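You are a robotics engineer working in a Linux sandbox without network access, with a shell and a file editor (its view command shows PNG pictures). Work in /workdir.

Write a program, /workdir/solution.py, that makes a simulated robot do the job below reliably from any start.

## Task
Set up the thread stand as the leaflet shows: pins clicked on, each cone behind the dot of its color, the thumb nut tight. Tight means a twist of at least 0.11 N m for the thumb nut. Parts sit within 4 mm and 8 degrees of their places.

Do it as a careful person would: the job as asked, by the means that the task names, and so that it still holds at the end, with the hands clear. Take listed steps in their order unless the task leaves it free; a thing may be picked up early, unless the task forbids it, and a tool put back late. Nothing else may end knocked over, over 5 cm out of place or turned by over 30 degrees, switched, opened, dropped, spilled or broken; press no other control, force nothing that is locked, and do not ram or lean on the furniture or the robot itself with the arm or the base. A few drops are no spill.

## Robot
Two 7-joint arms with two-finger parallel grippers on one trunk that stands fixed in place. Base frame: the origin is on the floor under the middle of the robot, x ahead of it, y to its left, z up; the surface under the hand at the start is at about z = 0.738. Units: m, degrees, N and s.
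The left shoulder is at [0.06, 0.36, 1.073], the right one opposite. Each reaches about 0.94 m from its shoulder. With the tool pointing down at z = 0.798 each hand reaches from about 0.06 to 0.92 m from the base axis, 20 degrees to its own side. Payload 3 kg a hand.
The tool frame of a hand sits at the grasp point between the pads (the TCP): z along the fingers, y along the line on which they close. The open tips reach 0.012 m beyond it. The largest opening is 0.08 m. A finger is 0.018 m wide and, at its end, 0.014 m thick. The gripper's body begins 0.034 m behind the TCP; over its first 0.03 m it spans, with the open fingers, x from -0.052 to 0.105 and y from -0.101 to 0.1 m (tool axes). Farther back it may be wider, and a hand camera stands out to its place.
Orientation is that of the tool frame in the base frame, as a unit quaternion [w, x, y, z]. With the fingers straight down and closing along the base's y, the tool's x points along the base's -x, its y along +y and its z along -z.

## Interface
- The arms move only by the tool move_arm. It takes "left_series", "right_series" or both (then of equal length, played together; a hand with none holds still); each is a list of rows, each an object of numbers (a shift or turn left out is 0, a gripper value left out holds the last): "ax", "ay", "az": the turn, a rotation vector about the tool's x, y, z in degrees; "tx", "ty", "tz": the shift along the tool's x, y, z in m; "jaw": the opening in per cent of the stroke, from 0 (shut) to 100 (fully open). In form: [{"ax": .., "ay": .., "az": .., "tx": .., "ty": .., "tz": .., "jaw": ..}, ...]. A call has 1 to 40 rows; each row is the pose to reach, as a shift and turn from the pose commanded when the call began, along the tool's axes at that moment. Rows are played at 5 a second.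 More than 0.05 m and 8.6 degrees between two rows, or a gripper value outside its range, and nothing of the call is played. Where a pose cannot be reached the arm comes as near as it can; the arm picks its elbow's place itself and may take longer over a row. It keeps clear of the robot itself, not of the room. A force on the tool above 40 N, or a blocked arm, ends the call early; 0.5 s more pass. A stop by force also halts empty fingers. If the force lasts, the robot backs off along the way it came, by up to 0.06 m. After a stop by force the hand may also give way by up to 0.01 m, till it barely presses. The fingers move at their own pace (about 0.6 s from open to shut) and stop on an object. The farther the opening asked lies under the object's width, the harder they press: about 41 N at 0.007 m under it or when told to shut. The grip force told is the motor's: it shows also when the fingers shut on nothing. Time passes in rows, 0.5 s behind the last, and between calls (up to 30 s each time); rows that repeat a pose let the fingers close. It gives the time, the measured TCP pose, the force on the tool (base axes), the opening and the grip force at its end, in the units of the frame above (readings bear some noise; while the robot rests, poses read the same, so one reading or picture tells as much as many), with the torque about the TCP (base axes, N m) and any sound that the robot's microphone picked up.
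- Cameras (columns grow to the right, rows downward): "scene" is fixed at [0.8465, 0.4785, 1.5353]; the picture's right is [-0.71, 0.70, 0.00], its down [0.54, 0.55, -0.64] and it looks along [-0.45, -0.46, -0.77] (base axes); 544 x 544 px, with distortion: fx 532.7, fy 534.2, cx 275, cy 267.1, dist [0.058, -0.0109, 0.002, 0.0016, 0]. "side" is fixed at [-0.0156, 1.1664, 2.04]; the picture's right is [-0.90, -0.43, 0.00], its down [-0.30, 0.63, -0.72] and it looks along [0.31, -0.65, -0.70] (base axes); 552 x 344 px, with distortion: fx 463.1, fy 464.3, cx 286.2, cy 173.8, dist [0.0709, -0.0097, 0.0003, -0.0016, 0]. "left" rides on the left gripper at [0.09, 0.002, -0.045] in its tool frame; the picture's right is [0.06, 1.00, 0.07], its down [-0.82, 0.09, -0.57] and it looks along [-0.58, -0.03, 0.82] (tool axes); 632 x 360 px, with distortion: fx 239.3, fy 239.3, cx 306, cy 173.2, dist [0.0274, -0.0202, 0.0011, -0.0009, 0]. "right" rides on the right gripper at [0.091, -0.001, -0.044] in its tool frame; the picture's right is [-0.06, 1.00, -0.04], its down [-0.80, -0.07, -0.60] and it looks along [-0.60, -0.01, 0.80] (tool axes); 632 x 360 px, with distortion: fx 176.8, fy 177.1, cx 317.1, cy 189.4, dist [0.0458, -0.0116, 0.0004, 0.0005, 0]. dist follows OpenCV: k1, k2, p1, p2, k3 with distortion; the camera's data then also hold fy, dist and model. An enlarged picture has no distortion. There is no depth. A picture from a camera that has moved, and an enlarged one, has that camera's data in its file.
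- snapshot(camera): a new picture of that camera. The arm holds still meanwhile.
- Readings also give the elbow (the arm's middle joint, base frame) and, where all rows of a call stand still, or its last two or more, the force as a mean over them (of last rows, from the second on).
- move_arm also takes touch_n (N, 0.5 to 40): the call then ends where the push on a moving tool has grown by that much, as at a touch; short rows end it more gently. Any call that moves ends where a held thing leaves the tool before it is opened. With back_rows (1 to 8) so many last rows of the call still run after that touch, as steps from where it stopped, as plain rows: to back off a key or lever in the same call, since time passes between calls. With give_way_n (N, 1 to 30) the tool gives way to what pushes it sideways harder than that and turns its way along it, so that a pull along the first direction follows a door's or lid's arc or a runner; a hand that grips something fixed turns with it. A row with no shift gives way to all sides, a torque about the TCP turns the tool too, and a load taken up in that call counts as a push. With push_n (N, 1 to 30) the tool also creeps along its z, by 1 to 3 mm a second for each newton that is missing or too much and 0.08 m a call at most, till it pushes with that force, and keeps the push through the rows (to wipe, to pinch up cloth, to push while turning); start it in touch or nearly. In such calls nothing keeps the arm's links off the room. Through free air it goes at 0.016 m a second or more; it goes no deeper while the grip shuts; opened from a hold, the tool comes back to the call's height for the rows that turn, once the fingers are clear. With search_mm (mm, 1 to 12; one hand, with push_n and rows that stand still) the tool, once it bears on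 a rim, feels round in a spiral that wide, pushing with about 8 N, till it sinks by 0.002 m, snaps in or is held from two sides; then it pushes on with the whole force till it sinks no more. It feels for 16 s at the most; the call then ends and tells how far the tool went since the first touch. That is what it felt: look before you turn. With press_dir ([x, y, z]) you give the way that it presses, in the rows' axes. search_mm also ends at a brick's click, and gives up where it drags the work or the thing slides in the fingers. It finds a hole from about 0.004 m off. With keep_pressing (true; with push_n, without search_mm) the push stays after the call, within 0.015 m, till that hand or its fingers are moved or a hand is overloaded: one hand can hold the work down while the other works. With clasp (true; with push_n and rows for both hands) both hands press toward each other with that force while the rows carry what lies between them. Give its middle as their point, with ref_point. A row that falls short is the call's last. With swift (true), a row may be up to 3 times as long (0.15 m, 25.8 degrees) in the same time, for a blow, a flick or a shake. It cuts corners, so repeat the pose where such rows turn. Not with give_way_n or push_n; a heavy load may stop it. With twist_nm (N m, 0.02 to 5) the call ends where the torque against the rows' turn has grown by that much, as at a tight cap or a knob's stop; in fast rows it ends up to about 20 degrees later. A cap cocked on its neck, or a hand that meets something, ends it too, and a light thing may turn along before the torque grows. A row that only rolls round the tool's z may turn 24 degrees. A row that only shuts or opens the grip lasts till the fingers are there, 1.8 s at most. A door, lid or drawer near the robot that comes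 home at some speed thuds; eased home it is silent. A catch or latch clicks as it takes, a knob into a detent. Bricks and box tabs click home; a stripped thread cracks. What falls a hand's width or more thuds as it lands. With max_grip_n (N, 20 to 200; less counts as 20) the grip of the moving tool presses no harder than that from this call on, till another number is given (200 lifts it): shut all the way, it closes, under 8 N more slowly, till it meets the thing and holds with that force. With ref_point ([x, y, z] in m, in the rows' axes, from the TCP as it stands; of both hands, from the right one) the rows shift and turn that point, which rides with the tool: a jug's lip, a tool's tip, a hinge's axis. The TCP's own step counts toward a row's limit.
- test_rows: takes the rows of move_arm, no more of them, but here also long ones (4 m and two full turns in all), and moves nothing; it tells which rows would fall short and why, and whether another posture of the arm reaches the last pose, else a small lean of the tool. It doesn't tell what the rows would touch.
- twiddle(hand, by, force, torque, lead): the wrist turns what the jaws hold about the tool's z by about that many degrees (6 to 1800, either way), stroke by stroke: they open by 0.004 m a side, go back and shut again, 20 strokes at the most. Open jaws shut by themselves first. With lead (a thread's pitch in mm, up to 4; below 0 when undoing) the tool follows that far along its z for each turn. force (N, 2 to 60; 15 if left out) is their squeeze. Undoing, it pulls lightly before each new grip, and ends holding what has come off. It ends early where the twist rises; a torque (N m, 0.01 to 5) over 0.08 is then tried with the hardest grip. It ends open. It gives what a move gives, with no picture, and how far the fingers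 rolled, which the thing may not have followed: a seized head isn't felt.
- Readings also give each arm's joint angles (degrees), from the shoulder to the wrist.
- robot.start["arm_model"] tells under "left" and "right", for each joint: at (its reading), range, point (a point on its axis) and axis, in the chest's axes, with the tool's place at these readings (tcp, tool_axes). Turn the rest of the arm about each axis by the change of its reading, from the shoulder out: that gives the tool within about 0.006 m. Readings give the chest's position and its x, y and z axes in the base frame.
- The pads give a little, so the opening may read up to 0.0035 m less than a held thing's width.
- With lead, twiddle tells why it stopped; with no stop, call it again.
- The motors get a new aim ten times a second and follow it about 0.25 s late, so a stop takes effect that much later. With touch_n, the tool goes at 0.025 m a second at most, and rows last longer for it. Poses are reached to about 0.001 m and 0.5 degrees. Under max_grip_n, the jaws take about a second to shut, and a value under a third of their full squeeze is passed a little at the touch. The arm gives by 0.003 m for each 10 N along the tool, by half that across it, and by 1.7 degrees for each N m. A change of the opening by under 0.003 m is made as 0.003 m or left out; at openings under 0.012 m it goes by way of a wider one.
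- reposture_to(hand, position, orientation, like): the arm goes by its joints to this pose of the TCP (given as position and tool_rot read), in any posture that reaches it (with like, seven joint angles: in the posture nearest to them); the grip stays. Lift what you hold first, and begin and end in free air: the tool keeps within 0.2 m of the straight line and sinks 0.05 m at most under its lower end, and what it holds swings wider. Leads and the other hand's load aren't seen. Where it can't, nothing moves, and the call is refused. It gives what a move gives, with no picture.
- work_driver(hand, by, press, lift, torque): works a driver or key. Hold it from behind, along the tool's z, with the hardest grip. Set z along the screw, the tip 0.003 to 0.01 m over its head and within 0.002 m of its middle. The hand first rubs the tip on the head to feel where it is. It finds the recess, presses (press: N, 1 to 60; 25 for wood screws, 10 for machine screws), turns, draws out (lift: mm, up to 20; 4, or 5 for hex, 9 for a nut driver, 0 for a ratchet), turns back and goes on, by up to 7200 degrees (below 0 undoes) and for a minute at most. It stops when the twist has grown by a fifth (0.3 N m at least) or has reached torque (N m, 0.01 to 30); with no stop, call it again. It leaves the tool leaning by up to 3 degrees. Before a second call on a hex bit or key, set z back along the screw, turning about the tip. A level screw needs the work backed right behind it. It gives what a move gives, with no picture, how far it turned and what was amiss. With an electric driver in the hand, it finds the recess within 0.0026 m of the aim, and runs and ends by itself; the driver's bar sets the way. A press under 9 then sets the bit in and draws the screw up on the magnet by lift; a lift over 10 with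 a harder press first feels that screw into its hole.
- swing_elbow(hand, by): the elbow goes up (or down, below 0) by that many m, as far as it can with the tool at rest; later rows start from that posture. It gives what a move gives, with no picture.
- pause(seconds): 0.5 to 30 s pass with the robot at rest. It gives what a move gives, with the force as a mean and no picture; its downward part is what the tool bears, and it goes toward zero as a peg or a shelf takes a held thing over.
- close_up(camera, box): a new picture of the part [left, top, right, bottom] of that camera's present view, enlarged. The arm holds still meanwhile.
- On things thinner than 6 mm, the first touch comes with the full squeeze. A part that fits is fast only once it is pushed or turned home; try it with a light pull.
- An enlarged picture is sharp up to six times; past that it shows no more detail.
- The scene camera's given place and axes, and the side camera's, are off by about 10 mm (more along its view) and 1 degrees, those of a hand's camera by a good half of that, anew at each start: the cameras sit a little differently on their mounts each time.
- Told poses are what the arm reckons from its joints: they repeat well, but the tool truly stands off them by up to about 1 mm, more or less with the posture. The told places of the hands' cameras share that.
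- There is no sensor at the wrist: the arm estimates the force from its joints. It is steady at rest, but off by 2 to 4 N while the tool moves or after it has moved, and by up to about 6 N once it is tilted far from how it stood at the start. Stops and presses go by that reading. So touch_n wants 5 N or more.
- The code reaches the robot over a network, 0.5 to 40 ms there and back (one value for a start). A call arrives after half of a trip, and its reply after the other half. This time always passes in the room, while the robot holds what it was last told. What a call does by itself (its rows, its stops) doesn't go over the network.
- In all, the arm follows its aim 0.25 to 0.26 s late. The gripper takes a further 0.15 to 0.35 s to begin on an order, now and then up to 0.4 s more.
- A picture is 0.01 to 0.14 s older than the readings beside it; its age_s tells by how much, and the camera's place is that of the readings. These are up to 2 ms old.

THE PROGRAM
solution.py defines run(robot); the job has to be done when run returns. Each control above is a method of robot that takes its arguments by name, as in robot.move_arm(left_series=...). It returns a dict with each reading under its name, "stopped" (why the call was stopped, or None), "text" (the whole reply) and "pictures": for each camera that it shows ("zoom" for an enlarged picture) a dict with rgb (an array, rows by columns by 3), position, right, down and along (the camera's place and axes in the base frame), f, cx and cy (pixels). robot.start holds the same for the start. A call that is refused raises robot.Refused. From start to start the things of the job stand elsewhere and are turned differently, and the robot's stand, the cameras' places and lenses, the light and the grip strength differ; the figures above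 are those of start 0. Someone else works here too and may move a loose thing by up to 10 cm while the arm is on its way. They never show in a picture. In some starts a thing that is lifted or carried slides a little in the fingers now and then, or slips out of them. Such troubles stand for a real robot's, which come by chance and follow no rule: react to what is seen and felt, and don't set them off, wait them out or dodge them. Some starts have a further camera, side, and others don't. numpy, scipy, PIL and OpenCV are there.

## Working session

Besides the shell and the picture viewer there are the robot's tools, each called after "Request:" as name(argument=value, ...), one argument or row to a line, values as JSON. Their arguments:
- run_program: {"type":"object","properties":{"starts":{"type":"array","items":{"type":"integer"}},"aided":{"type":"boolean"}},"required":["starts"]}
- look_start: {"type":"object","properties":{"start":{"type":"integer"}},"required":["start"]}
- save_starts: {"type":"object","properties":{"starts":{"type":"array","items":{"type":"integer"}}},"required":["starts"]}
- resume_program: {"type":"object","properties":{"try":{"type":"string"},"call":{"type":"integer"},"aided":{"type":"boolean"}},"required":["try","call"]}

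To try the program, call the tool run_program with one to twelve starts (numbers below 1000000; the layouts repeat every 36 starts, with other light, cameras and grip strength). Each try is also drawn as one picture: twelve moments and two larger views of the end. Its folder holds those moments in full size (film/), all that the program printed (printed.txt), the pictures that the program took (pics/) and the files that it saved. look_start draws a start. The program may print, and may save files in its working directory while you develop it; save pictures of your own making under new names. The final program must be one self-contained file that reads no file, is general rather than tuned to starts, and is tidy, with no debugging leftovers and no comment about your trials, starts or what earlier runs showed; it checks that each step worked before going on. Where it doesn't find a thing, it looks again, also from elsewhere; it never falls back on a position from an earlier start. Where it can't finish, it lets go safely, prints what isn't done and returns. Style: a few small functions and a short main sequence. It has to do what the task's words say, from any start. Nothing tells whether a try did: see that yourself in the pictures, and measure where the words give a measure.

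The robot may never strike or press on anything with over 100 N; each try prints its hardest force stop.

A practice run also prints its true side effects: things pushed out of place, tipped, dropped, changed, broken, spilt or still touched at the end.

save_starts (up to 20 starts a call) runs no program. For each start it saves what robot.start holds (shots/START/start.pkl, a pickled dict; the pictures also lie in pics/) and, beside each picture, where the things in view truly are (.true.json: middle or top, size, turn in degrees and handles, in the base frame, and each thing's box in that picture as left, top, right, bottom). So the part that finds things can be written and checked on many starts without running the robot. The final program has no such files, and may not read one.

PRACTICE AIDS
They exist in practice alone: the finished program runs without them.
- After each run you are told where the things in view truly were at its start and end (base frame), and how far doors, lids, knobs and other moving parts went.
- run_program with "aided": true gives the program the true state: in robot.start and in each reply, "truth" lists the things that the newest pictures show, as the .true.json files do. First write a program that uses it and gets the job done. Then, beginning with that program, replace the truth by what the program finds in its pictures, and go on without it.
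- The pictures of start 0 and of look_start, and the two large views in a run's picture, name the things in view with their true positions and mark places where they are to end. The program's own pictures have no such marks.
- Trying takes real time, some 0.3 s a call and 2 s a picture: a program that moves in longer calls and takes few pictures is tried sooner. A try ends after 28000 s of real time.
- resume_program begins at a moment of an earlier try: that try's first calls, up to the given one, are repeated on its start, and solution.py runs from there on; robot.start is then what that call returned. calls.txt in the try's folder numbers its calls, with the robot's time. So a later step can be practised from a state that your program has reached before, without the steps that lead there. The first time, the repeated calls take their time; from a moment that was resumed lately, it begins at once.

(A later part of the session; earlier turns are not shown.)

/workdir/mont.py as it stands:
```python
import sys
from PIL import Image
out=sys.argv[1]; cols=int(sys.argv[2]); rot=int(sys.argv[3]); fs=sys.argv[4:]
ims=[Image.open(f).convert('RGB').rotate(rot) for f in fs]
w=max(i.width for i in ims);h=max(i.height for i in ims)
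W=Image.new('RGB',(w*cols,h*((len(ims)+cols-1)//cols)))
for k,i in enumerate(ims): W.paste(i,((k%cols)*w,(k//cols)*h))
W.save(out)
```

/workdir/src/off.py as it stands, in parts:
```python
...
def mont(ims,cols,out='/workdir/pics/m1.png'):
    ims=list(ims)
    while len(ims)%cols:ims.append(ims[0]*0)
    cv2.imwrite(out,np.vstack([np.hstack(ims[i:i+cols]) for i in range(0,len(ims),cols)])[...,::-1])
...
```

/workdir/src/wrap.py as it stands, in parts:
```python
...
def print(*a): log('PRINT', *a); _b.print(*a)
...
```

Request:
run_program(
  starts=[0,1,2,4,5,6,7,8,9,10],
)

```text
start 0: the program ran to its end; ended at 341 s after 314 calls; force stops 0; side effects: none; picture: runs/009_start0/film.png
truly, at the start (base frame, m): thread stand base middle [0.466, 0.098, 0.765], turned -89.0 degrees; cone holder middle [0.59, -0.263, 0.764], turned -81.0 degrees; red thread cone middle [0.381, 0.372, 0.783], turned -141.0 degrees; cone holder middle [0.383, -0.242, 0.764], turned 102.0 degrees; blue thread cone middle [0.527, 0.306, 0.783], turned 96.0 degrees; cone holder middle [0.454, -0.17, 0.764], turned 141.0 degrees; yellow thread cone middle [0.432, 0.271, 0.783], turned 132.0 degrees; cone holder middle [0.528, -0.231, 0.764], turned 2.0 degrees; black thread cone middle [0.457, 0.379, 0.783], turned -83.0 degrees; lower mast middle [0.594, -0.136, 0.801], turned -89.0 degrees; upper mast middle [0.595, -0.216, 0.809], turned -89.0 degrees; thread guide bar middle [0.591, 0.101, 0.758], turned 82.0 degrees; spool pin middle [0.337, 0.193, 0.754], turned 57.0 degrees; spool pin middle [0.338, 0.106, 0.785], turned 150.0 degrees; spool pin middle [0.338, 0.023, 0.785], turned 128.0 degrees; spool pin middle [0.365, -0.045, 0.785], turned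 74.0 degrees
truly, at the end (base frame, m): thread stand base middle [0.466, 0.098, 0.765], turned -89.0 degrees; cone holder middle [0.59, -0.263, 0.764], turned -81.0 degrees; red thread cone middle [0.381, 0.372, 0.783], turned -141.0 degrees; cone holder middle [0.383, -0.242, 0.764], turned 102.0 degrees; blue thread cone middle [0.527, 0.306, 0.783], turned 96.0 degrees; cone holder middle [0.454, -0.17, 0.764], turned 141.0 degrees; yellow thread cone middle [0.432, 0.271, 0.783], turned 132.0 degrees; cone holder middle [0.528, -0.231, 0.764], turned 2.0 degrees; black thread cone middle [0.457, 0.379, 0.783], turned -83.0 degrees; lower mast middle [0.594, -0.136, 0.801], turned -89.0 degrees; upper mast middle [0.595, -0.216, 0.809], turned -89.0 degrees; thread guide bar middle [0.591, 0.101, 0.758], turned 82.0 degrees; spool pin middle [0.337, 0.193, 0.754], turned 57.0 degrees; spool pin middle [0.338, 0.106, 0.785], turned 150.0 degrees; spool pin middle [0.338, 0.023, 0.785], turned 128.0 degrees; spool pin middle [0.365, -0.045, 0.785], turned 74.0 degrees

start 1: the program ran to its end; ended at 332 s after 313 calls; force stops 0; side effects: none; picture: runs/009_start1/film.png
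truly, at the start (base frame, m): thread stand base middle [0.443, 0.07, 0.763], turned -80.0 degrees; cone holder middle [0.511, -0.112, 0.762], turned 28.0 degrees; red thread cone middle [0.322, 0.344, 0.781], turned -137.0 degrees; cone holder middle [0.324, -0.273, 0.762], turned 88.0 degrees; blue thread cone middle [0.444, 0.325, 0.781], turned 139.0 degrees; cone holder middle [0.29, -0.088, 0.762], turned -91.0 degrees; yellow thread cone middle [0.39, 0.27, 0.781], turned -20.0 degrees; cone holder middle [0.377, -0.274, 0.762], turned 124.0 degrees; black thread cone middle [0.382, 0.401, 0.781], turned 86.0 degrees; lower mast middle [0.568, -0.213, 0.799], turned 14.0 degrees; upper mast middle [0.561, -0.134, 0.807], turned -175.0 degrees; thread guide bar middle [0.545, 0.102, 0.756], turned -72.0 degrees; spool pin middle [0.292, 0.267, 0.752], turned 140.0 degrees; spool pin middle [0.316, 0.088, 0.783], turned 131.0 degrees; spool pin middle [0.277, 0.038, 0.783], turned -128.0 degrees; spool pin middle [0.294, -0.014, 0.783], turned -156.0 degrees
truly, at the end (base frame, m): thread stand base middle [0.443, 0.07, 0.763], turned -80.0 degrees; cone holder middle [0.511, -0.112, 0.762], turned 28.0 degrees; red thread cone middle [0.322, 0.344, 0.781], turned -137.0 degrees; cone holder middle [0.324, -0.273, 0.762], turned 88.0 degrees; blue thread cone middle [0.444, 0.325, 0.781], turned 139.0 degrees; cone holder middle [0.29, -0.088, 0.762], turned -91.0 degrees; yellow thread cone middle [0.39, 0.27, 0.781], turned -20.0 degrees; cone holder middle [0.377, -0.274, 0.762], turned 124.0 degrees; black thread cone middle [0.382, 0.401, 0.781], turned 86.0 degrees; lower mast middle [0.568, -0.213, 0.799], turned 14.0 degrees; upper mast middle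 [0.561, -0.134, 0.807], turned -175.0 degrees; thread guide bar middle [0.545, 0.102, 0.756], turned -72.0 degrees; spool pin middle [0.292, 0.267, 0.752], turned 140.0 degrees; spool pin middle [0.316, 0.088, 0.783], turned 131.0 degrees; spool pin middle [0.277, 0.038, 0.783], turned -128.0 degrees; spool pin middle [0.294, -0.014, 0.783], turned -156.0 degrees

start 2: the program ran to its end; ended at 412 s after 338 calls; force stops 0; side effects: none; picture: runs/009_start2/film.png
truly, at the start (base frame, m): thread stand base middle [0.691, 0.023, 0.776], turned -134.0 degrees; cone holder middle [0.422, -0.183, 0.775], turned 60.0 degrees; red thread cone middle [0.877, 0.234, 0.795], turned -69.0 degrees; cone holder middle [0.599, -0.342, 0.775], turned -32.0 degrees; blue thread cone middle [0.842, 0.315, 0.795], turned 55.0 degrees; cone holder middle [0.533, -0.294, 0.775], turned -84.0 degrees; yellow thread cone middle [0.884, 0.164, 0.795], turned 66.0 degrees; cone holder middle [0.46, -0.134, 0.775], turned 61.0 degrees; black thread cone middle [0.792, 0.189, 0.795], turned 11.0 degrees; lower mast middle [0.6, -0.293, 0.812], turned -136.0 degrees; upper mast middle [0.649, -0.23, 0.82], turned 52.0 degrees; thread guide bar middle [0.773, -0.036, 0.767], turned 42.0 degrees; spool pin middle [0.659, 0.182, 0.765], turned 173.0 degrees; spool pin middle [0.593, 0.106, 0.796], turned 91.0 degrees; spool pin middle [0.576, 0.042, 0.796], turned -102.0 degrees; spool pin middle [0.493, -0.033, 0.765], turned 152.0 degrees
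truly, at the end (base frame, m): thread stand base middle [0.691, 0.023, 0.776], turned -134.0 degrees; cone holder middle [0.422, -0.183, 0.775], turned 60.0 degrees; red thread cone middle [0.877, 0.234, 0.795], turned -69.0 degrees; cone holder middle [0.599, -0.342, 0.775], turned -32.0 degrees; blue thread cone middle [0.842, 0.315, 0.795], turned 55.0 degrees; cone holder middle [0.533, -0.294, 0.775], turned -84.0 degrees; yellow thread cone middle [0.884, 0.164, 0.795], turned 66.0 degrees; cone holder middle [0.46, -0.134, 0.775], turned 61.0 degrees; black thread cone middle [0.792, 0.189, 0.795], turned 11.0 degrees; lower mast middle [0.6, -0.293, 0.812], turned -136.0 degrees; upper mast middle [0.649, -0.23, 0.82], turned 52.0 degrees; thread guide bar middle [0.773, -0.036, 0.767], turned 42.0 degrees; spool pin middle [0.659, 0.182, 0.765], turned 173.0 degrees; spool pin middle [0.593, 0.106, 0.796], turned 91.0 degrees; spool pin middle [0.576, 0.042, 0.796], turned -102.0 degrees; spool pin middle [0.493, -0.033, 0.765], turned 152.0 degrees

start 4: the program ran to its end; ended at 430 s after 372 calls; force stops 0; side effects: none; picture: runs/009_start4/film.png
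truly, at the start (base frame, m): thread stand base middle [0.707, 0.031, 0.76], turned -130.0 degrees; cone holder middle [0.481, -0.251, 0.759], turned -20.0 degrees; red thread cone middle [0.939, 0.212, 0.779], turned 21.0 degrees; cone holder middle [0.473, -0.171, 0.759], turned 161.0 degrees; blue thread cone middle [0.902, 0.147, 0.779], turned -16.0 degrees; cone holder middle [0.543, -0.097, 0.759], turned -59.0 degrees; yellow thread cone middle [0.845, 0.296, 0.779], turned -114.0 degrees; cone holder middle [0.673, -0.273, 0.756], turned 24.0 degrees; black thread cone middle [0.822, 0.219, 0.779], turned 64.0 degrees; lower mast middle [0.577, -0.288, 0.796], turned 139.0 degrees; upper mast middle [0.633, -0.231, 0.804], turned 55.0 degrees; thread guide bar middle [0.801, -0.097, 0.75], turned 32.0 degrees; spool pin middle [0.716, 0.196, 0.749], turned 41.0 degrees; spool pin middle [0.659, 0.138, 0.749], turned 22.0 degrees; spool pin middle [0.606, 0.09, 0.749], turned -82.0 degrees; spool pin middle [0.546, 0.034, 0.749], turned 171.0 degrees
truly, at the end (base frame, m): thread stand base middle [0.707, 0.031, 0.76], turned -130.0 degrees; cone holder middle [0.481, -0.251, 0.759], turned -20.0 degrees; red thread cone middle [0.939, 0.212, 0.779], turned 21.0 degrees; cone holder middle [0.473, -0.171, 0.759], turned 161.0 degrees; blue thread cone middle [0.902, 0.147, 0.779], turned -16.0 degrees; cone holder middle [0.543, -0.097, 0.759], turned -59.0 degrees; yellow thread cone middle [0.845, 0.296, 0.779], turned -114.0 degrees; cone holder middle [0.673, -0.273, 0.756], turned 24.0 degrees; black thread cone middle [0.822, 0.219, 0.779], turned 64.0 degrees; lower mast middle [0.577, -0.288, 0.796], turned 139.0 degrees; upper mast middle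 [0.633, -0.231, 0.804], turned 55.0 degrees; thread guide bar middle [0.801, -0.097, 0.75], turned 32.0 degrees; spool pin middle [0.716, 0.196, 0.749], turned 41.0 degrees; spool pin middle [0.659, 0.138, 0.749], turned 22.0 degrees; spool pin middle [0.606, 0.09, 0.749], turned -82.0 degrees; spool pin middle [0.546, 0.034, 0.749], turned 171.0 degrees

start 5: the program ran to its end; ended at 412 s after 341 calls; force stops 0; side effects: none; picture: runs/009_start5/film.png
truly, at the start (base frame, m): thread stand base middle [0.702, 0.133, 0.76], turned -136.0 degrees; cone holder middle [0.553, -0.164, 0.759], turned 117.0 degrees; red thread cone middle [0.8, 0.417, 0.778], turned -67.0 degrees; cone holder middle [0.47, -0.143, 0.759], turned 68.0 degrees; blue thread cone middle [0.872, 0.273, 0.778], turned -156.0 degrees; cone holder middle [0.594, -0.054, 0.759], turned -63.0 degrees; yellow thread cone middle [0.87, 0.368, 0.778], turned -118.0 degrees; cone holder middle [0.369, -0.034, 0.759], turned 67.0 degrees; black thread cone middle [0.8, 0.326, 0.778], turned 48.0 degrees; lower mast middle [0.653, -0.129, 0.796], turned 135.0 degrees; upper mast middle [0.604, -0.191, 0.803], turned 150.0 degrees; thread guide bar middle [0.794, 0.04, 0.753], turned -128.0 degrees; spool pin middle [0.708, 0.303, 0.749], turned -3.0 degrees; spool pin middle [0.639, 0.222, 0.749], turned -51.0 degrees; spool pin middle [0.578, 0.14, 0.749], turned -116.0 degrees; spool pin middle [0.533, 0.103, 0.78], turned -26.0 degrees
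truly, at the end (base frame, m): thread stand base middle [0.702, 0.133, 0.76], turned -136.0 degrees; cone holder middle [0.553, -0.164, 0.759], turned 117.0 degrees; red thread cone middle [0.8, 0.417, 0.778], turned -67.0 degrees; cone holder middle [0.47, -0.143, 0.759], turned 68.0 degrees; blue thread cone middle [0.872, 0.273, 0.778], turned -156.0 degrees; cone holder middle [0.594, -0.054, 0.759], turned -63.0 degrees; yellow thread cone middle [0.87, 0.368, 0.778], turned -118.0 degrees; cone holder middle [0.369, -0.034, 0.759], turned 67.0 degrees; black thread cone middle [0.8, 0.326, 0.778], turned 48.0 degrees; lower mast middle [0.653, -0.129, 0.796], turned 135.0 degrees; upper mast middle [0.604, -0.191, 0.803], turned 150.0 degrees; thread guide bar middle [0.794, 0.04, 0.753], turned -128.0 degrees; spool pin middle [0.708, 0.303, 0.749], turned -3.0 degrees; spool pin middle [0.639, 0.222, 0.749], turned -51.0 degrees; spool pin middle [0.578, 0.14, 0.749], turned -116.0 degrees; spool pin middle [0.533, 0.103, 0.78], turned -26.0 degrees

start 6: the program ran to its end; ended at 398 s after 336 calls; force stops 0; side effects: none; picture: runs/009_start6/film.png
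truly, at the start (base frame, m): thread stand base middle [0.681, 0.013, 0.774], turned -133.0 degrees; cone holder middle [0.48, -0.275, 0.77], turned -55.0 degrees; red thread cone middle [0.918, 0.232, 0.792], turned -103.0 degrees; cone holder middle [0.349, -0.118, 0.773], turned 89.0 degrees; blue thread cone middle [0.915, 0.15, 0.792], turned 164.0 degrees; cone holder middle [0.435, -0.078, 0.773], turned -82.0 degrees; yellow thread cone middle [0.814, 0.197, 0.792], turned 16.0 degrees; cone holder middle [0.526, -0.141, 0.773], turned -11.0 degrees; black thread cone middle [0.81, 0.318, 0.792], turned 31.0 degrees; lower mast middle [0.586, -0.29, 0.81], turned -141.0 degrees; upper mast middle [0.638, -0.23, 0.817], turned 58.0 degrees; thread guide bar middle [0.792, -0.039, 0.767], turned -138.0 degrees; spool pin middle [0.702, 0.226, 0.763], turned -147.0 degrees; spool pin middle [0.615, 0.112, 0.794], turned 148.0 degrees; spool pin middle [0.551, 0.067, 0.794], turned -57.0 degrees; spool pin middle [0.521, 0.009, 0.794], turned 15.0 degrees
truly, at the end (base frame, m): thread stand base middle [0.681, 0.013, 0.774], turned -133.0 degrees; cone holder middle [0.48, -0.275, 0.77], turned -55.0 degrees; red thread cone middle [0.918, 0.232, 0.792], turned -103.0 degrees; cone holder middle [0.349, -0.118, 0.773], turned 89.0 degrees; blue thread cone middle [0.915, 0.15, 0.792], turned 164.0 degrees; cone holder middle [0.435, -0.078, 0.773], turned -82.0 degrees; yellow thread cone middle [0.814, 0.197, 0.792], turned 16.0 degrees; cone holder middle [0.526, -0.141, 0.773], turned -11.0 degrees; black thread cone middle [0.81, 0.318, 0.792], turned 31.0 degrees; lower mast middle [0.586, -0.29, 0.81], turned -141.0 degrees; upper mast middle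 [0.638, -0.23, 0.817], turned 58.0 degrees; thread guide bar middle [0.792, -0.039, 0.767], turned -138.0 degrees; spool pin middle [0.702, 0.226, 0.763], turned -147.0 degrees; spool pin middle [0.615, 0.112, 0.794], turned 148.0 degrees; spool pin middle [0.551, 0.067, 0.794], turned -57.0 degrees; spool pin middle [0.521, 0.009, 0.794], turned 15.0 degrees

start 7: the program ran to its end; ended at 188 s after 275 calls; force stops 0; side effects: none; picture: runs/009_start7/film.png
truly, at the start (base frame, m): thread stand base middle [0.669, 0.035, 0.765], turned -130.0 degrees; cone holder middle [0.367, -0.113, 0.764], turned -91.0 degrees; red thread cone middle [0.858, 0.173, 0.783], turned 154.0 degrees; cone holder middle [0.398, -0.184, 0.764], turned 1.0 degrees; blue thread cone middle [0.74, 0.317, 0.783], turned -70.0 degrees; cone holder middle [0.542, -0.145, 0.764], turned 178.0 degrees; yellow thread cone middle [0.823, 0.257, 0.783], turned 10.0 degrees; cone holder middle [0.48, -0.234, 0.764], turned -159.0 degrees; black thread cone middle [0.766, 0.213, 0.783], turned 83.0 degrees; lower mast middle [0.644, -0.217, 0.801], turned -114.0 degrees; upper mast middle [0.599, -0.283, 0.809], turned 46.0 degrees; thread guide bar middle [0.751, -0.06, 0.756], turned 30.0 degrees; spool pin middle [0.626, 0.175, 0.754], turned 75.0 degrees; spool pin middle [0.596, 0.116, 0.754], turned -62.0 degrees; spool pin middle [0.559, 0.07, 0.754], turned -4.0 degrees; spool pin middle [0.447, -0.057, 0.754], turned 159.0 degrees
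truly, at the end (base frame, m): thread stand base middle [0.669, 0.035, 0.765], turned -130.0 degrees; cone holder middle [0.367, -0.113, 0.764], turned -91.0 degrees; red thread cone middle [0.858, 0.173, 0.783], turned 154.0 degrees; cone holder middle [0.398, -0.184, 0.764], turned 1.0 degrees; blue thread cone middle [0.74, 0.317, 0.783], turned -70.0 degrees; cone holder middle [0.542, -0.145, 0.764], turned 178.0 degrees; yellow thread cone middle [0.823, 0.257, 0.783], turned 10.0 degrees; cone holder middle [0.48, -0.234, 0.764], turned -159.0 degrees; black thread cone middle [0.766, 0.213, 0.783], turned 83.0 degrees; lower mast middle [0.644, -0.217, 0.801], turned -114.0 degrees; upper mast middle [0.599, -0.283, 0.809], turned 46.0 degrees; thread guide bar middle [0.751, -0.06, 0.756], turned 30.0 degrees; spool pin middle [0.626, 0.175, 0.754], turned 75.0 degrees; spool pin middle [0.596, 0.116, 0.754], turned -62.0 degrees; spool pin middle [0.559, 0.07, 0.754], turned -4.0 degrees; spool pin middle [0.447, -0.057, 0.754], turned 159.0 degrees
recal
recal
Traceback (most recent call last):
  File "solution.py", line 726, in run
    try: _run(_Robot(robot))
         ~~~~^^^^^^^^^^^^^^^
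  File "solution.py", line 693, in run
    survey(bench)
    ~~~~~~^^^^^^^
  File "solution.py", line 677, in survey
    arm = min(bench.workers, key=lambda arm: norm(arm.shoulder - point))
ValueError: min() iterable argument is empty

start 8: the program ran to its end; ended at 399 s after 334 calls; force stops 0; side effects: none; picture: runs/009_start8/film.png
truly, at the start (base frame, m): thread stand base middle [0.609, 0.076, 0.769], turned -131.0 degrees; cone holder middle [0.514, -0.13, 0.768], turned -164.0 degrees; red thread cone middle [0.703, 0.363, 0.788], turned -23.0 degrees; cone holder middle [0.364, 0.001, 0.768], turned -173.0 degrees; blue thread cone middle [0.746, 0.222, 0.788], turned 13.0 degrees; cone holder middle [0.33, -0.071, 0.768], turned -30.0 degrees; yellow thread cone middle [0.682, 0.283, 0.788], turned 116.0 degrees; cone holder middle [0.414, -0.204, 0.768], turned -159.0 degrees; black thread cone middle [0.778, 0.323, 0.788], turned -30.0 degrees; lower mast middle [0.581, -0.18, 0.805], turned 47.0 degrees; upper mast middle [0.537, -0.248, 0.813], turned 67.0 degrees; thread guide bar middle [0.689, 0.008, 0.762], turned 48.0 degrees; spool pin middle [0.572, 0.268, 0.759], turned 42.0 degrees; spool pin middle [0.499, 0.185, 0.789], turned -111.0 degrees; spool pin middle [0.457, 0.12, 0.758], turned 132.0 degrees; spool pin middle [0.449, 0.062, 0.789], turned -37.0 degrees
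truly, at the end (base frame, m): thread stand base middle [0.609, 0.076, 0.769], turned -131.0 degrees; cone holder middle [0.514, -0.13, 0.768], turned -164.0 degrees; red thread cone middle [0.703, 0.363, 0.788], turned -23.0 degrees; cone holder middle [0.364, 0.001, 0.768], turned -173.0 degrees; blue thread cone middle [0.746, 0.222, 0.788], turned 13.0 degrees; cone holder middle [0.33, -0.071, 0.768], turned -30.0 degrees; yellow thread cone middle [0.682, 0.283, 0.788], turned 116.0 degrees; cone holder middle [0.414, -0.204, 0.768], turned -159.0 degrees; black thread cone middle [0.778, 0.323, 0.788], turned -30.0 degrees; lower mast middle [0.581, -0.18, 0.805], turned 47.0 degrees; upper mast middle [0.537, -0.248, 0.813], turned 67.0 degrees; thread guide bar middle [0.689, 0.008, 0.762], turned 48.0 degrees; spool pin middle [0.572, 0.268, 0.759], turned 42.0 degrees; spool pin middle [0.499, 0.185, 0.789], turned -111.0 degrees; spool pin middle [0.457, 0.12, 0.758], turned 132.0 degrees; spool pin middle [0.449, 0.062, 0.789], turned -37.0 degrees

start 9: the program ran to its end; ended at 6 s after 3 calls; force stops 1, the hardest at 50 N; side effects: none; picture: runs/009_start9/film.png
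truly, at the start (base frame, m): thread stand base middle [0.481, 0.533, 0.759], turned -89.0 degrees; cone holder middle [0.368, 0.186, 0.755], turned 149.0 degrees; red thread cone middle [0.433, 0.764, 0.777], turned 48.0 degrees; cone holder middle [0.447, 0.331, 0.758], turned 97.0 degrees; blue thread cone middle [0.561, 0.748, 0.777], turned 35.0 degrees; cone holder middle [0.405, 0.297, 0.758], turned 39.0 degrees; yellow thread cone middle [0.509, 0.861, 0.777], turned -175.0 degrees; cone holder middle [0.64, 0.199, 0.756], turned -16.0 degrees; black thread cone middle [0.368, 0.839, 0.777], turned 77.0 degrees; lower mast middle [0.615, 0.335, 0.795], turned -88.0 degrees; upper mast middle [0.618, 0.256, 0.803], turned -79.0 degrees; thread guide bar middle [0.624, 0.528, 0.752], turned -77.0 degrees; spool pin middle [0.363, 0.676, 0.748], turned 4.0 degrees; spool pin middle [0.362, 0.602, 0.748], turned 137.0 degrees; spool pin middle [0.356, 0.495, 0.748], turned -48.0 degrees; spool pin middle [0.36, 0.425, 0.779], turned -95.0 degrees
truly, at the end (base frame, m): thread stand base middle [0.481, 0.533, 0.759], turned -89.0 degrees; cone holder middle [0.368, 0.186, 0.755], turned 149.0 degrees; red thread cone middle [0.433, 0.764, 0.777], turned 48.0 degrees; cone holder middle [0.447, 0.331, 0.758], turned 97.0 degrees; blue thread cone middle [0.561, 0.748, 0.777], turned 35.0 degrees; cone holder middle [0.405, 0.297, 0.758], turned 39.0 degrees; yellow thread cone middle [0.509, 0.861, 0.777], turned -175.0 degrees; cone holder middle [0.64, 0.199, 0.756], turned -16.0 degrees; black thread cone middle [0.368, 0.839, 0.777], turned 77.0 degrees; lower mast middle [0.615, 0.335, 0.795], turned -88.0 degrees; upper mast middle [0.618, 0.256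, 0.803], turned -79.0 degrees; thread guide bar middle [0.624, 0.528, 0.752], turned -77.0 degrees; spool pin middle [0.363, 0.676, 0.748], turned 4.0 degrees; spool pin middle [0.362, 0.602, 0.748], turned 137.0 degrees; spool pin middle [0.356, 0.495, 0.748], turned -48.0 degrees; spool pin middle [0.36, 0.425, 0.779], turned -95.0 degrees
Traceback (most recent call last):
  File "solution.py", line 726, in run
    try: _run(_Robot(robot))
         ~~~~^^^^^^^^^^^^^^^
  File "solution.py", line 687, in run
    find_base(bench)
    ~~~~~~~~~^^^^^^^
  File "solution.py", line 594, in find_base
    for _ in tour(bench, arm, [pose([x, y, bench.ceiling + 100]) @ DOWN @ pose(turn=15 * Y)]):
             ~~~~^^^^^^^^^^^^^^^^^^^^^^^^^^^^^^^^^^^^^^^^^^^^^^^^^^^^^^^^^^^^^^^^^^^^^^^^^^^^
  File "solution.py", line 564, in tour
    travel(bench, arm, poses[k])
    ~~~~~~^^^^^^^^^^^^^^^^^^^^^^
  File "solution.py", line 525, in travel
    travel(bench, other, other.home)
    ~~~~~~^^^^^^^^^^^^^^^^^^^^^^^^^^
  File "solution.py", line 539, in travel
    raise Trouble(f'the {arm.side} hand was stopped on its way')
<run_path>.Trouble: the right hand was stopped on its way

start 10: the program ran to its end; ended at 89 s after 128 calls; force stops 0; side effects: none; picture: runs/009_start10/film.png
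truly, at the start (base frame, m): thread stand base middle [0.518, 0.298, 0.766], turned -108.0 degrees; cone holder middle [0.338, 0.091, 0.765], turned -11.0 degrees; red thread cone middle [0.613, 0.507, 0.785], turned -141.0 degrees; cone holder middle [0.319, 0.023, 0.765], turned -5.0 degrees; blue thread cone middle [0.503, 0.556, 0.785], turned -58.0 degrees; cone holder middle [0.497, 0.005, 0.765], turned -35.0 degrees; yellow thread cone middle [0.559, 0.633, 0.785], turned 24.0 degrees; cone holder middle [0.398, 0.326, 0.765], turned 8.0 degrees; black thread cone middle [0.478, 0.614, 0.785], turned -50.0 degrees; lower mast middle [0.612, 0.087, 0.802], turned 83.0 degrees; upper mast middle [0.603, 0.008, 0.81], turned 83.0 degrees; thread guide bar middle [0.646, 0.327, 0.759], turned -107.0 degrees; spool pin middle [0.403, 0.469, 0.755], turned -126.0 degrees; spool pin middle [0.391, 0.395, 0.786], turned -10.0 degrees; spool pin middle [0.361, 0.258, 0.755], turned -145.0 degrees; spool pin middle [0.356, 0.163, 0.755], turned -176.0 degrees
truly, at the end (base frame, m): thread stand base middle [0.518, 0.298, 0.766], turned -108.0 degrees; cone holder middle [0.338, 0.091, 0.765], turned -11.0 degrees; red thread cone middle [0.613, 0.507, 0.785], turned -141.0 degrees; cone holder middle [0.319, 0.023, 0.765], turned -5.0 degrees; blue thread cone middle [0.503, 0.556, 0.785], turned -58.0 degrees; cone holder middle [0.497, 0.005, 0.765], turned -35.0 degrees; yellow thread cone middle [0.559, 0.633, 0.785], turned 24.0 degrees; cone holder middle [0.398, 0.326, 0.765], turned 8.0 degrees; black thread cone middle [0.478, 0.614, 0.785], turned -50.0 degrees; lower mast middle [0.612, 0.087, 0.802], turned 83.0 degrees; upper mast middle [0.603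, 0.008, 0.81], turned 83.0 degrees; thread guide bar middle [0.646, 0.327, 0.759], turned -107.0 degrees; spool pin middle [0.403, 0.469, 0.755], turned -126.0 degrees; spool pin middle [0.391, 0.395, 0.786], turned -10.0 degrees; spool pin middle [0.361, 0.258, 0.755], turned -145.0 degrees; spool pin middle [0.356, 0.163, 0.755], turned -176.0 degrees
recal
Traceback (most recent call last):
  File "solution.py", line 726, in run
    try: _run(_Robot(robot))
         ~~~~^^^^^^^^^^^^^^^
  File "solution.py", line 693, in run
    survey(bench)
    ~~~~~~^^^^^^^
  File "solution.py", line 677, in survey
    arm = min(bench.workers, key=lambda arm: norm(arm.shoulder - point))
ValueError: min() iterable argument is empty
```

```bash
cd /workdir; sort -n /tmp/mem.txt | tail -1; head -3 runs/009_start9/log.txt | cut -c1-250; cat runs/009_start9/calls.txt | cut -c1-300; ls runs/009_start9/film; for s in 0 1 2 4 5 6 8; do grep -c short runs/009_start$s/log.txt; grep 'end x' runs/009_start$s/log.txt | sed -E "s/\('(...)[a-z ]*', /\1 /g; s/\),//g"; tail -1 runs/009_start$s/log.txt; done; python mont.py pics/m1.png 2 0 $(ls runs/009_start9/film/* | tail -2)
```

```text
1982
[6|c3|v0] move_arm STOP stopped in row 2 (right hand): the force on the tool passed its limit at 50 N (the readings are from after the stop); the commanded pose is now the measured one 
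[6|c3|v0] PRINT Traceback (most recent call last):
  File "solution.py", line 726, in run
1 0.1 s test_rows
2 5.2 s move_arm
3 6.0 s move_arm
00_0s.png
01_0s.png
02_0s.png
03_5s.png
04_5s.png
05_5s.png
06_5s.png
07_5s.png
08_5s.png
09_6s.png
10_6s.png
11_6s.png
0
[341|c314|v178] end x [bas 0.0 lea 0.6 blo 0.6 blo 0.56 pin 0.69 hol 0.65 con 0.82 pin 0.65 hol 0.62 con 0.82 pin 0.65 hol 0.6 con 0.81 pin 0.44 hol 0.55 con 0.79 low 0.6 upp 0.0 gui 0.57 thu 0.68)]
[341|c314|v178] cpu 80
0
[332|c313|v178] end x [bas 0.0 lea 0.67 blo 0.47 blo 0.46 pin 0.63 hol 0.52 con 0.73 pin 0.57 hol 0.51 con 0.68 pin 0.55 hol 0.5 con 0.68 pin 0.49 hol 0.47 con 0.64 low 0.48 upp 0.0 gui 0.54 thu 0.56)]
[332|c313|v178] cpu 74
0
[412|c338|v178] end x [bas 0.0 lea 0.68 blo 0.72 blo 0.63 pin 0.77 hol 0.66 con 0.77 pin 0.74 hol 0.64 con 0.76 pin 0.55 hol 0.61 con 0.76 pin 0.53 hol 0.45 con 0.72 low 0.0 upp 0.0 gui 0.68 thu 0.68)]
[412|c338|v178] cpu 83
0
[430|c372|v198] end x [bas 0.0 lea 0.77 blo 0.69 blo 0.65 pin 0.57 hol 0.65 con 0.78 pin 0.55 hol 0.63 con 0.76 pin 0.53 hol 0.61 con 0.75 pin 0.53 hol 0.54 con 0.68 low 0.69 upp 0.0 gui 0.7 thu 0.72)]
[430|c372|v198] cpu 75
0
[412|c341|v179] end x [bas 0.0 lea 0.61 blo 0.75 blo 0.7 pin 0.71 hol 0.76 con 0.73 pin 0.67 hol 0.67 con 0.73 pin 0.61 hol 0.67 con 0.73 pin 0.49 hol 0.63 con 0.67 low 0.72 upp 0.0 gui 0.7 thu 0.79)]
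[412|c341|v179] cpu 73
0
[398|c336|v178] end x [bas 0.0 lea 0.65 blo 0.52 blo 0.51 pin 0.65 hol 0.67 con 0.72 pin 0.61 hol 0.61 con 0.69 pin 0.61 hol 0.57 con 0.68 pin 0.56 hol 0.51 con 0.65 low 0.61 upp 0.0 gui 0.56 thu 0.54)]
[398|c336|v178] cpu 71
0
[399|c334|v178] end x [bas 0.0 lea 0.7 blo 0.56 blo 0.56 pin 0.66 hol 0.63 con 0.7 pin 0.65 hol 0.61 con 0.67 pin 0.56 hol 0.55 con 0.63 pin 0.49 hol 0.55 con 0.59 low 0.6 upp 0.0 gui 0.57 thu 0.61)]
[399|c334|v178] cpu 70
```

View /workdir/pics/m1.png

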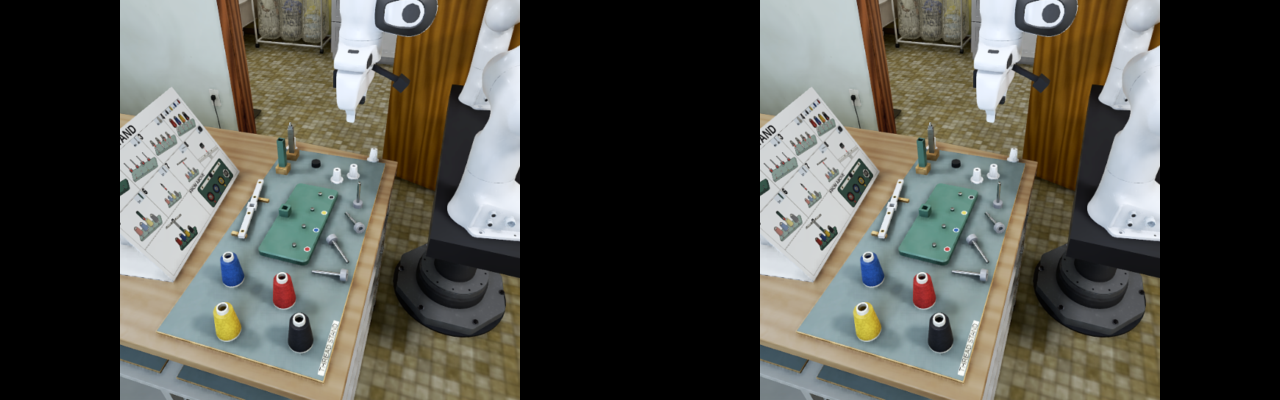

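```bash
cd /workdir/src && cat > t8.py <<'E'
from off import *
ims=[]
for s in range(36):
    d=pickle.load(open(f'../shots/{s}/start.pkl','rb'))
    print(s,(np.array(d['left_position'])*1000).round(),(np.array(d['right_position'])*1000).round(),end=' | ' if s%3<2 else '\n')
d=pickle.load(open(f'../shots/9/start.pkl','rb'))
for c in('right','side'):
    if c in d['pictures']:
        im=d['pictures'][c]['rgb'];im=im[::-1,::-1] if c=='right' else im;ims.append(cv2.resize(im,(im.shape[1]*400//im.shape[0],400)))
mont(ims,len(ims))
E
python t8.py
```

```text
0 [ 473.  215. 1073.] [ 595. -196. 1074.] | 1 [ 462.  274. 1070.] [ 574. -169. 1035.] | 2 [ 587.  228. 1107.] [ 516. -292. 1085.]
3 [ 455.  236. 1083.] [ 508. -227. 1019.] | 4 [ 543.  252. 1021.] [ 609. -308. 1020.] | 5 [ 492.  359. 1018.] [ 666. -189. 1074.]
6 [ 507.  198. 1054.] [ 510. -248. 1045.] | 7 [598. 217. 992.] [ 642. -218. 1015.] | 8 [ 522.  363. 1075.] [ 510. -109. 1059.]
9 [ 384.  408. 1018.] [ 407.   54. 1085.] | 10 [ 440.  473. 1025.] [ 484.   39. 1040.] | 11 [ 593.  233. 1041.] [ 480. -287. 1068.]
12 [ 513.  181. 1031.] [ 586. -344. 1058.] | 13 [ 539.  406. 1063.] [ 562. -126. 1044.] | 14 [ 457.  270. 1102.] [ 522. -204. 1064.]
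15 [ 512.  154. 1071.] [ 490. -187. 1106.] | 16 [ 654.  163. 1090.] [ 533. -360.  994.] | 17 [ 480.  359. 1048.] [ 531. -129. 1091.]
18 [ 545.  338. 1067.] [ 549. -137. 1061.] | 19 [ 400.  456. 1092.] [ 408.   45. 1069.] | 20 [ 521.  254. 1057.] [ 617. -255. 1079.]
21 [ 569.  189. 1054.] [ 504. -250. 1087.] | 22 [ 407.  314. 1096.] [ 567. -180. 1048.] | 23 [ 504.  150. 1061.] [ 591. -284. 1046.]
24 [618. 240. 994.] [ 572. -287. 1034.] | 25 [ 520.  308. 1085.] [ 507. -114. 1061.] | 26 [ 487.  368. 1053.] [ 669. -178. 1055.]
27 [ 586.  219. 1099.] [ 563. -322. 1006.] | 28 [ 611.  178. 1048.] [ 489. -303. 1041.] | 29 [525. 161. 999.] [ 578. -335. 1084.]
30 [ 567.  276. 1030.] [ 627. -179. 1041.] | 31 [ 619.  107. 1020.] [ 542. -337. 1075.] | 32 [ 479.  281. 1087.] [ 503. -199. 1040.]
33 [ 534.  325. 1072.] [ 605. -162. 1087.] | 34 [ 514.  274. 1066.] [ 540. -255. 1002.] | 35 [ 564.  350. 1045.] [ 652. -162. 1067.]
```

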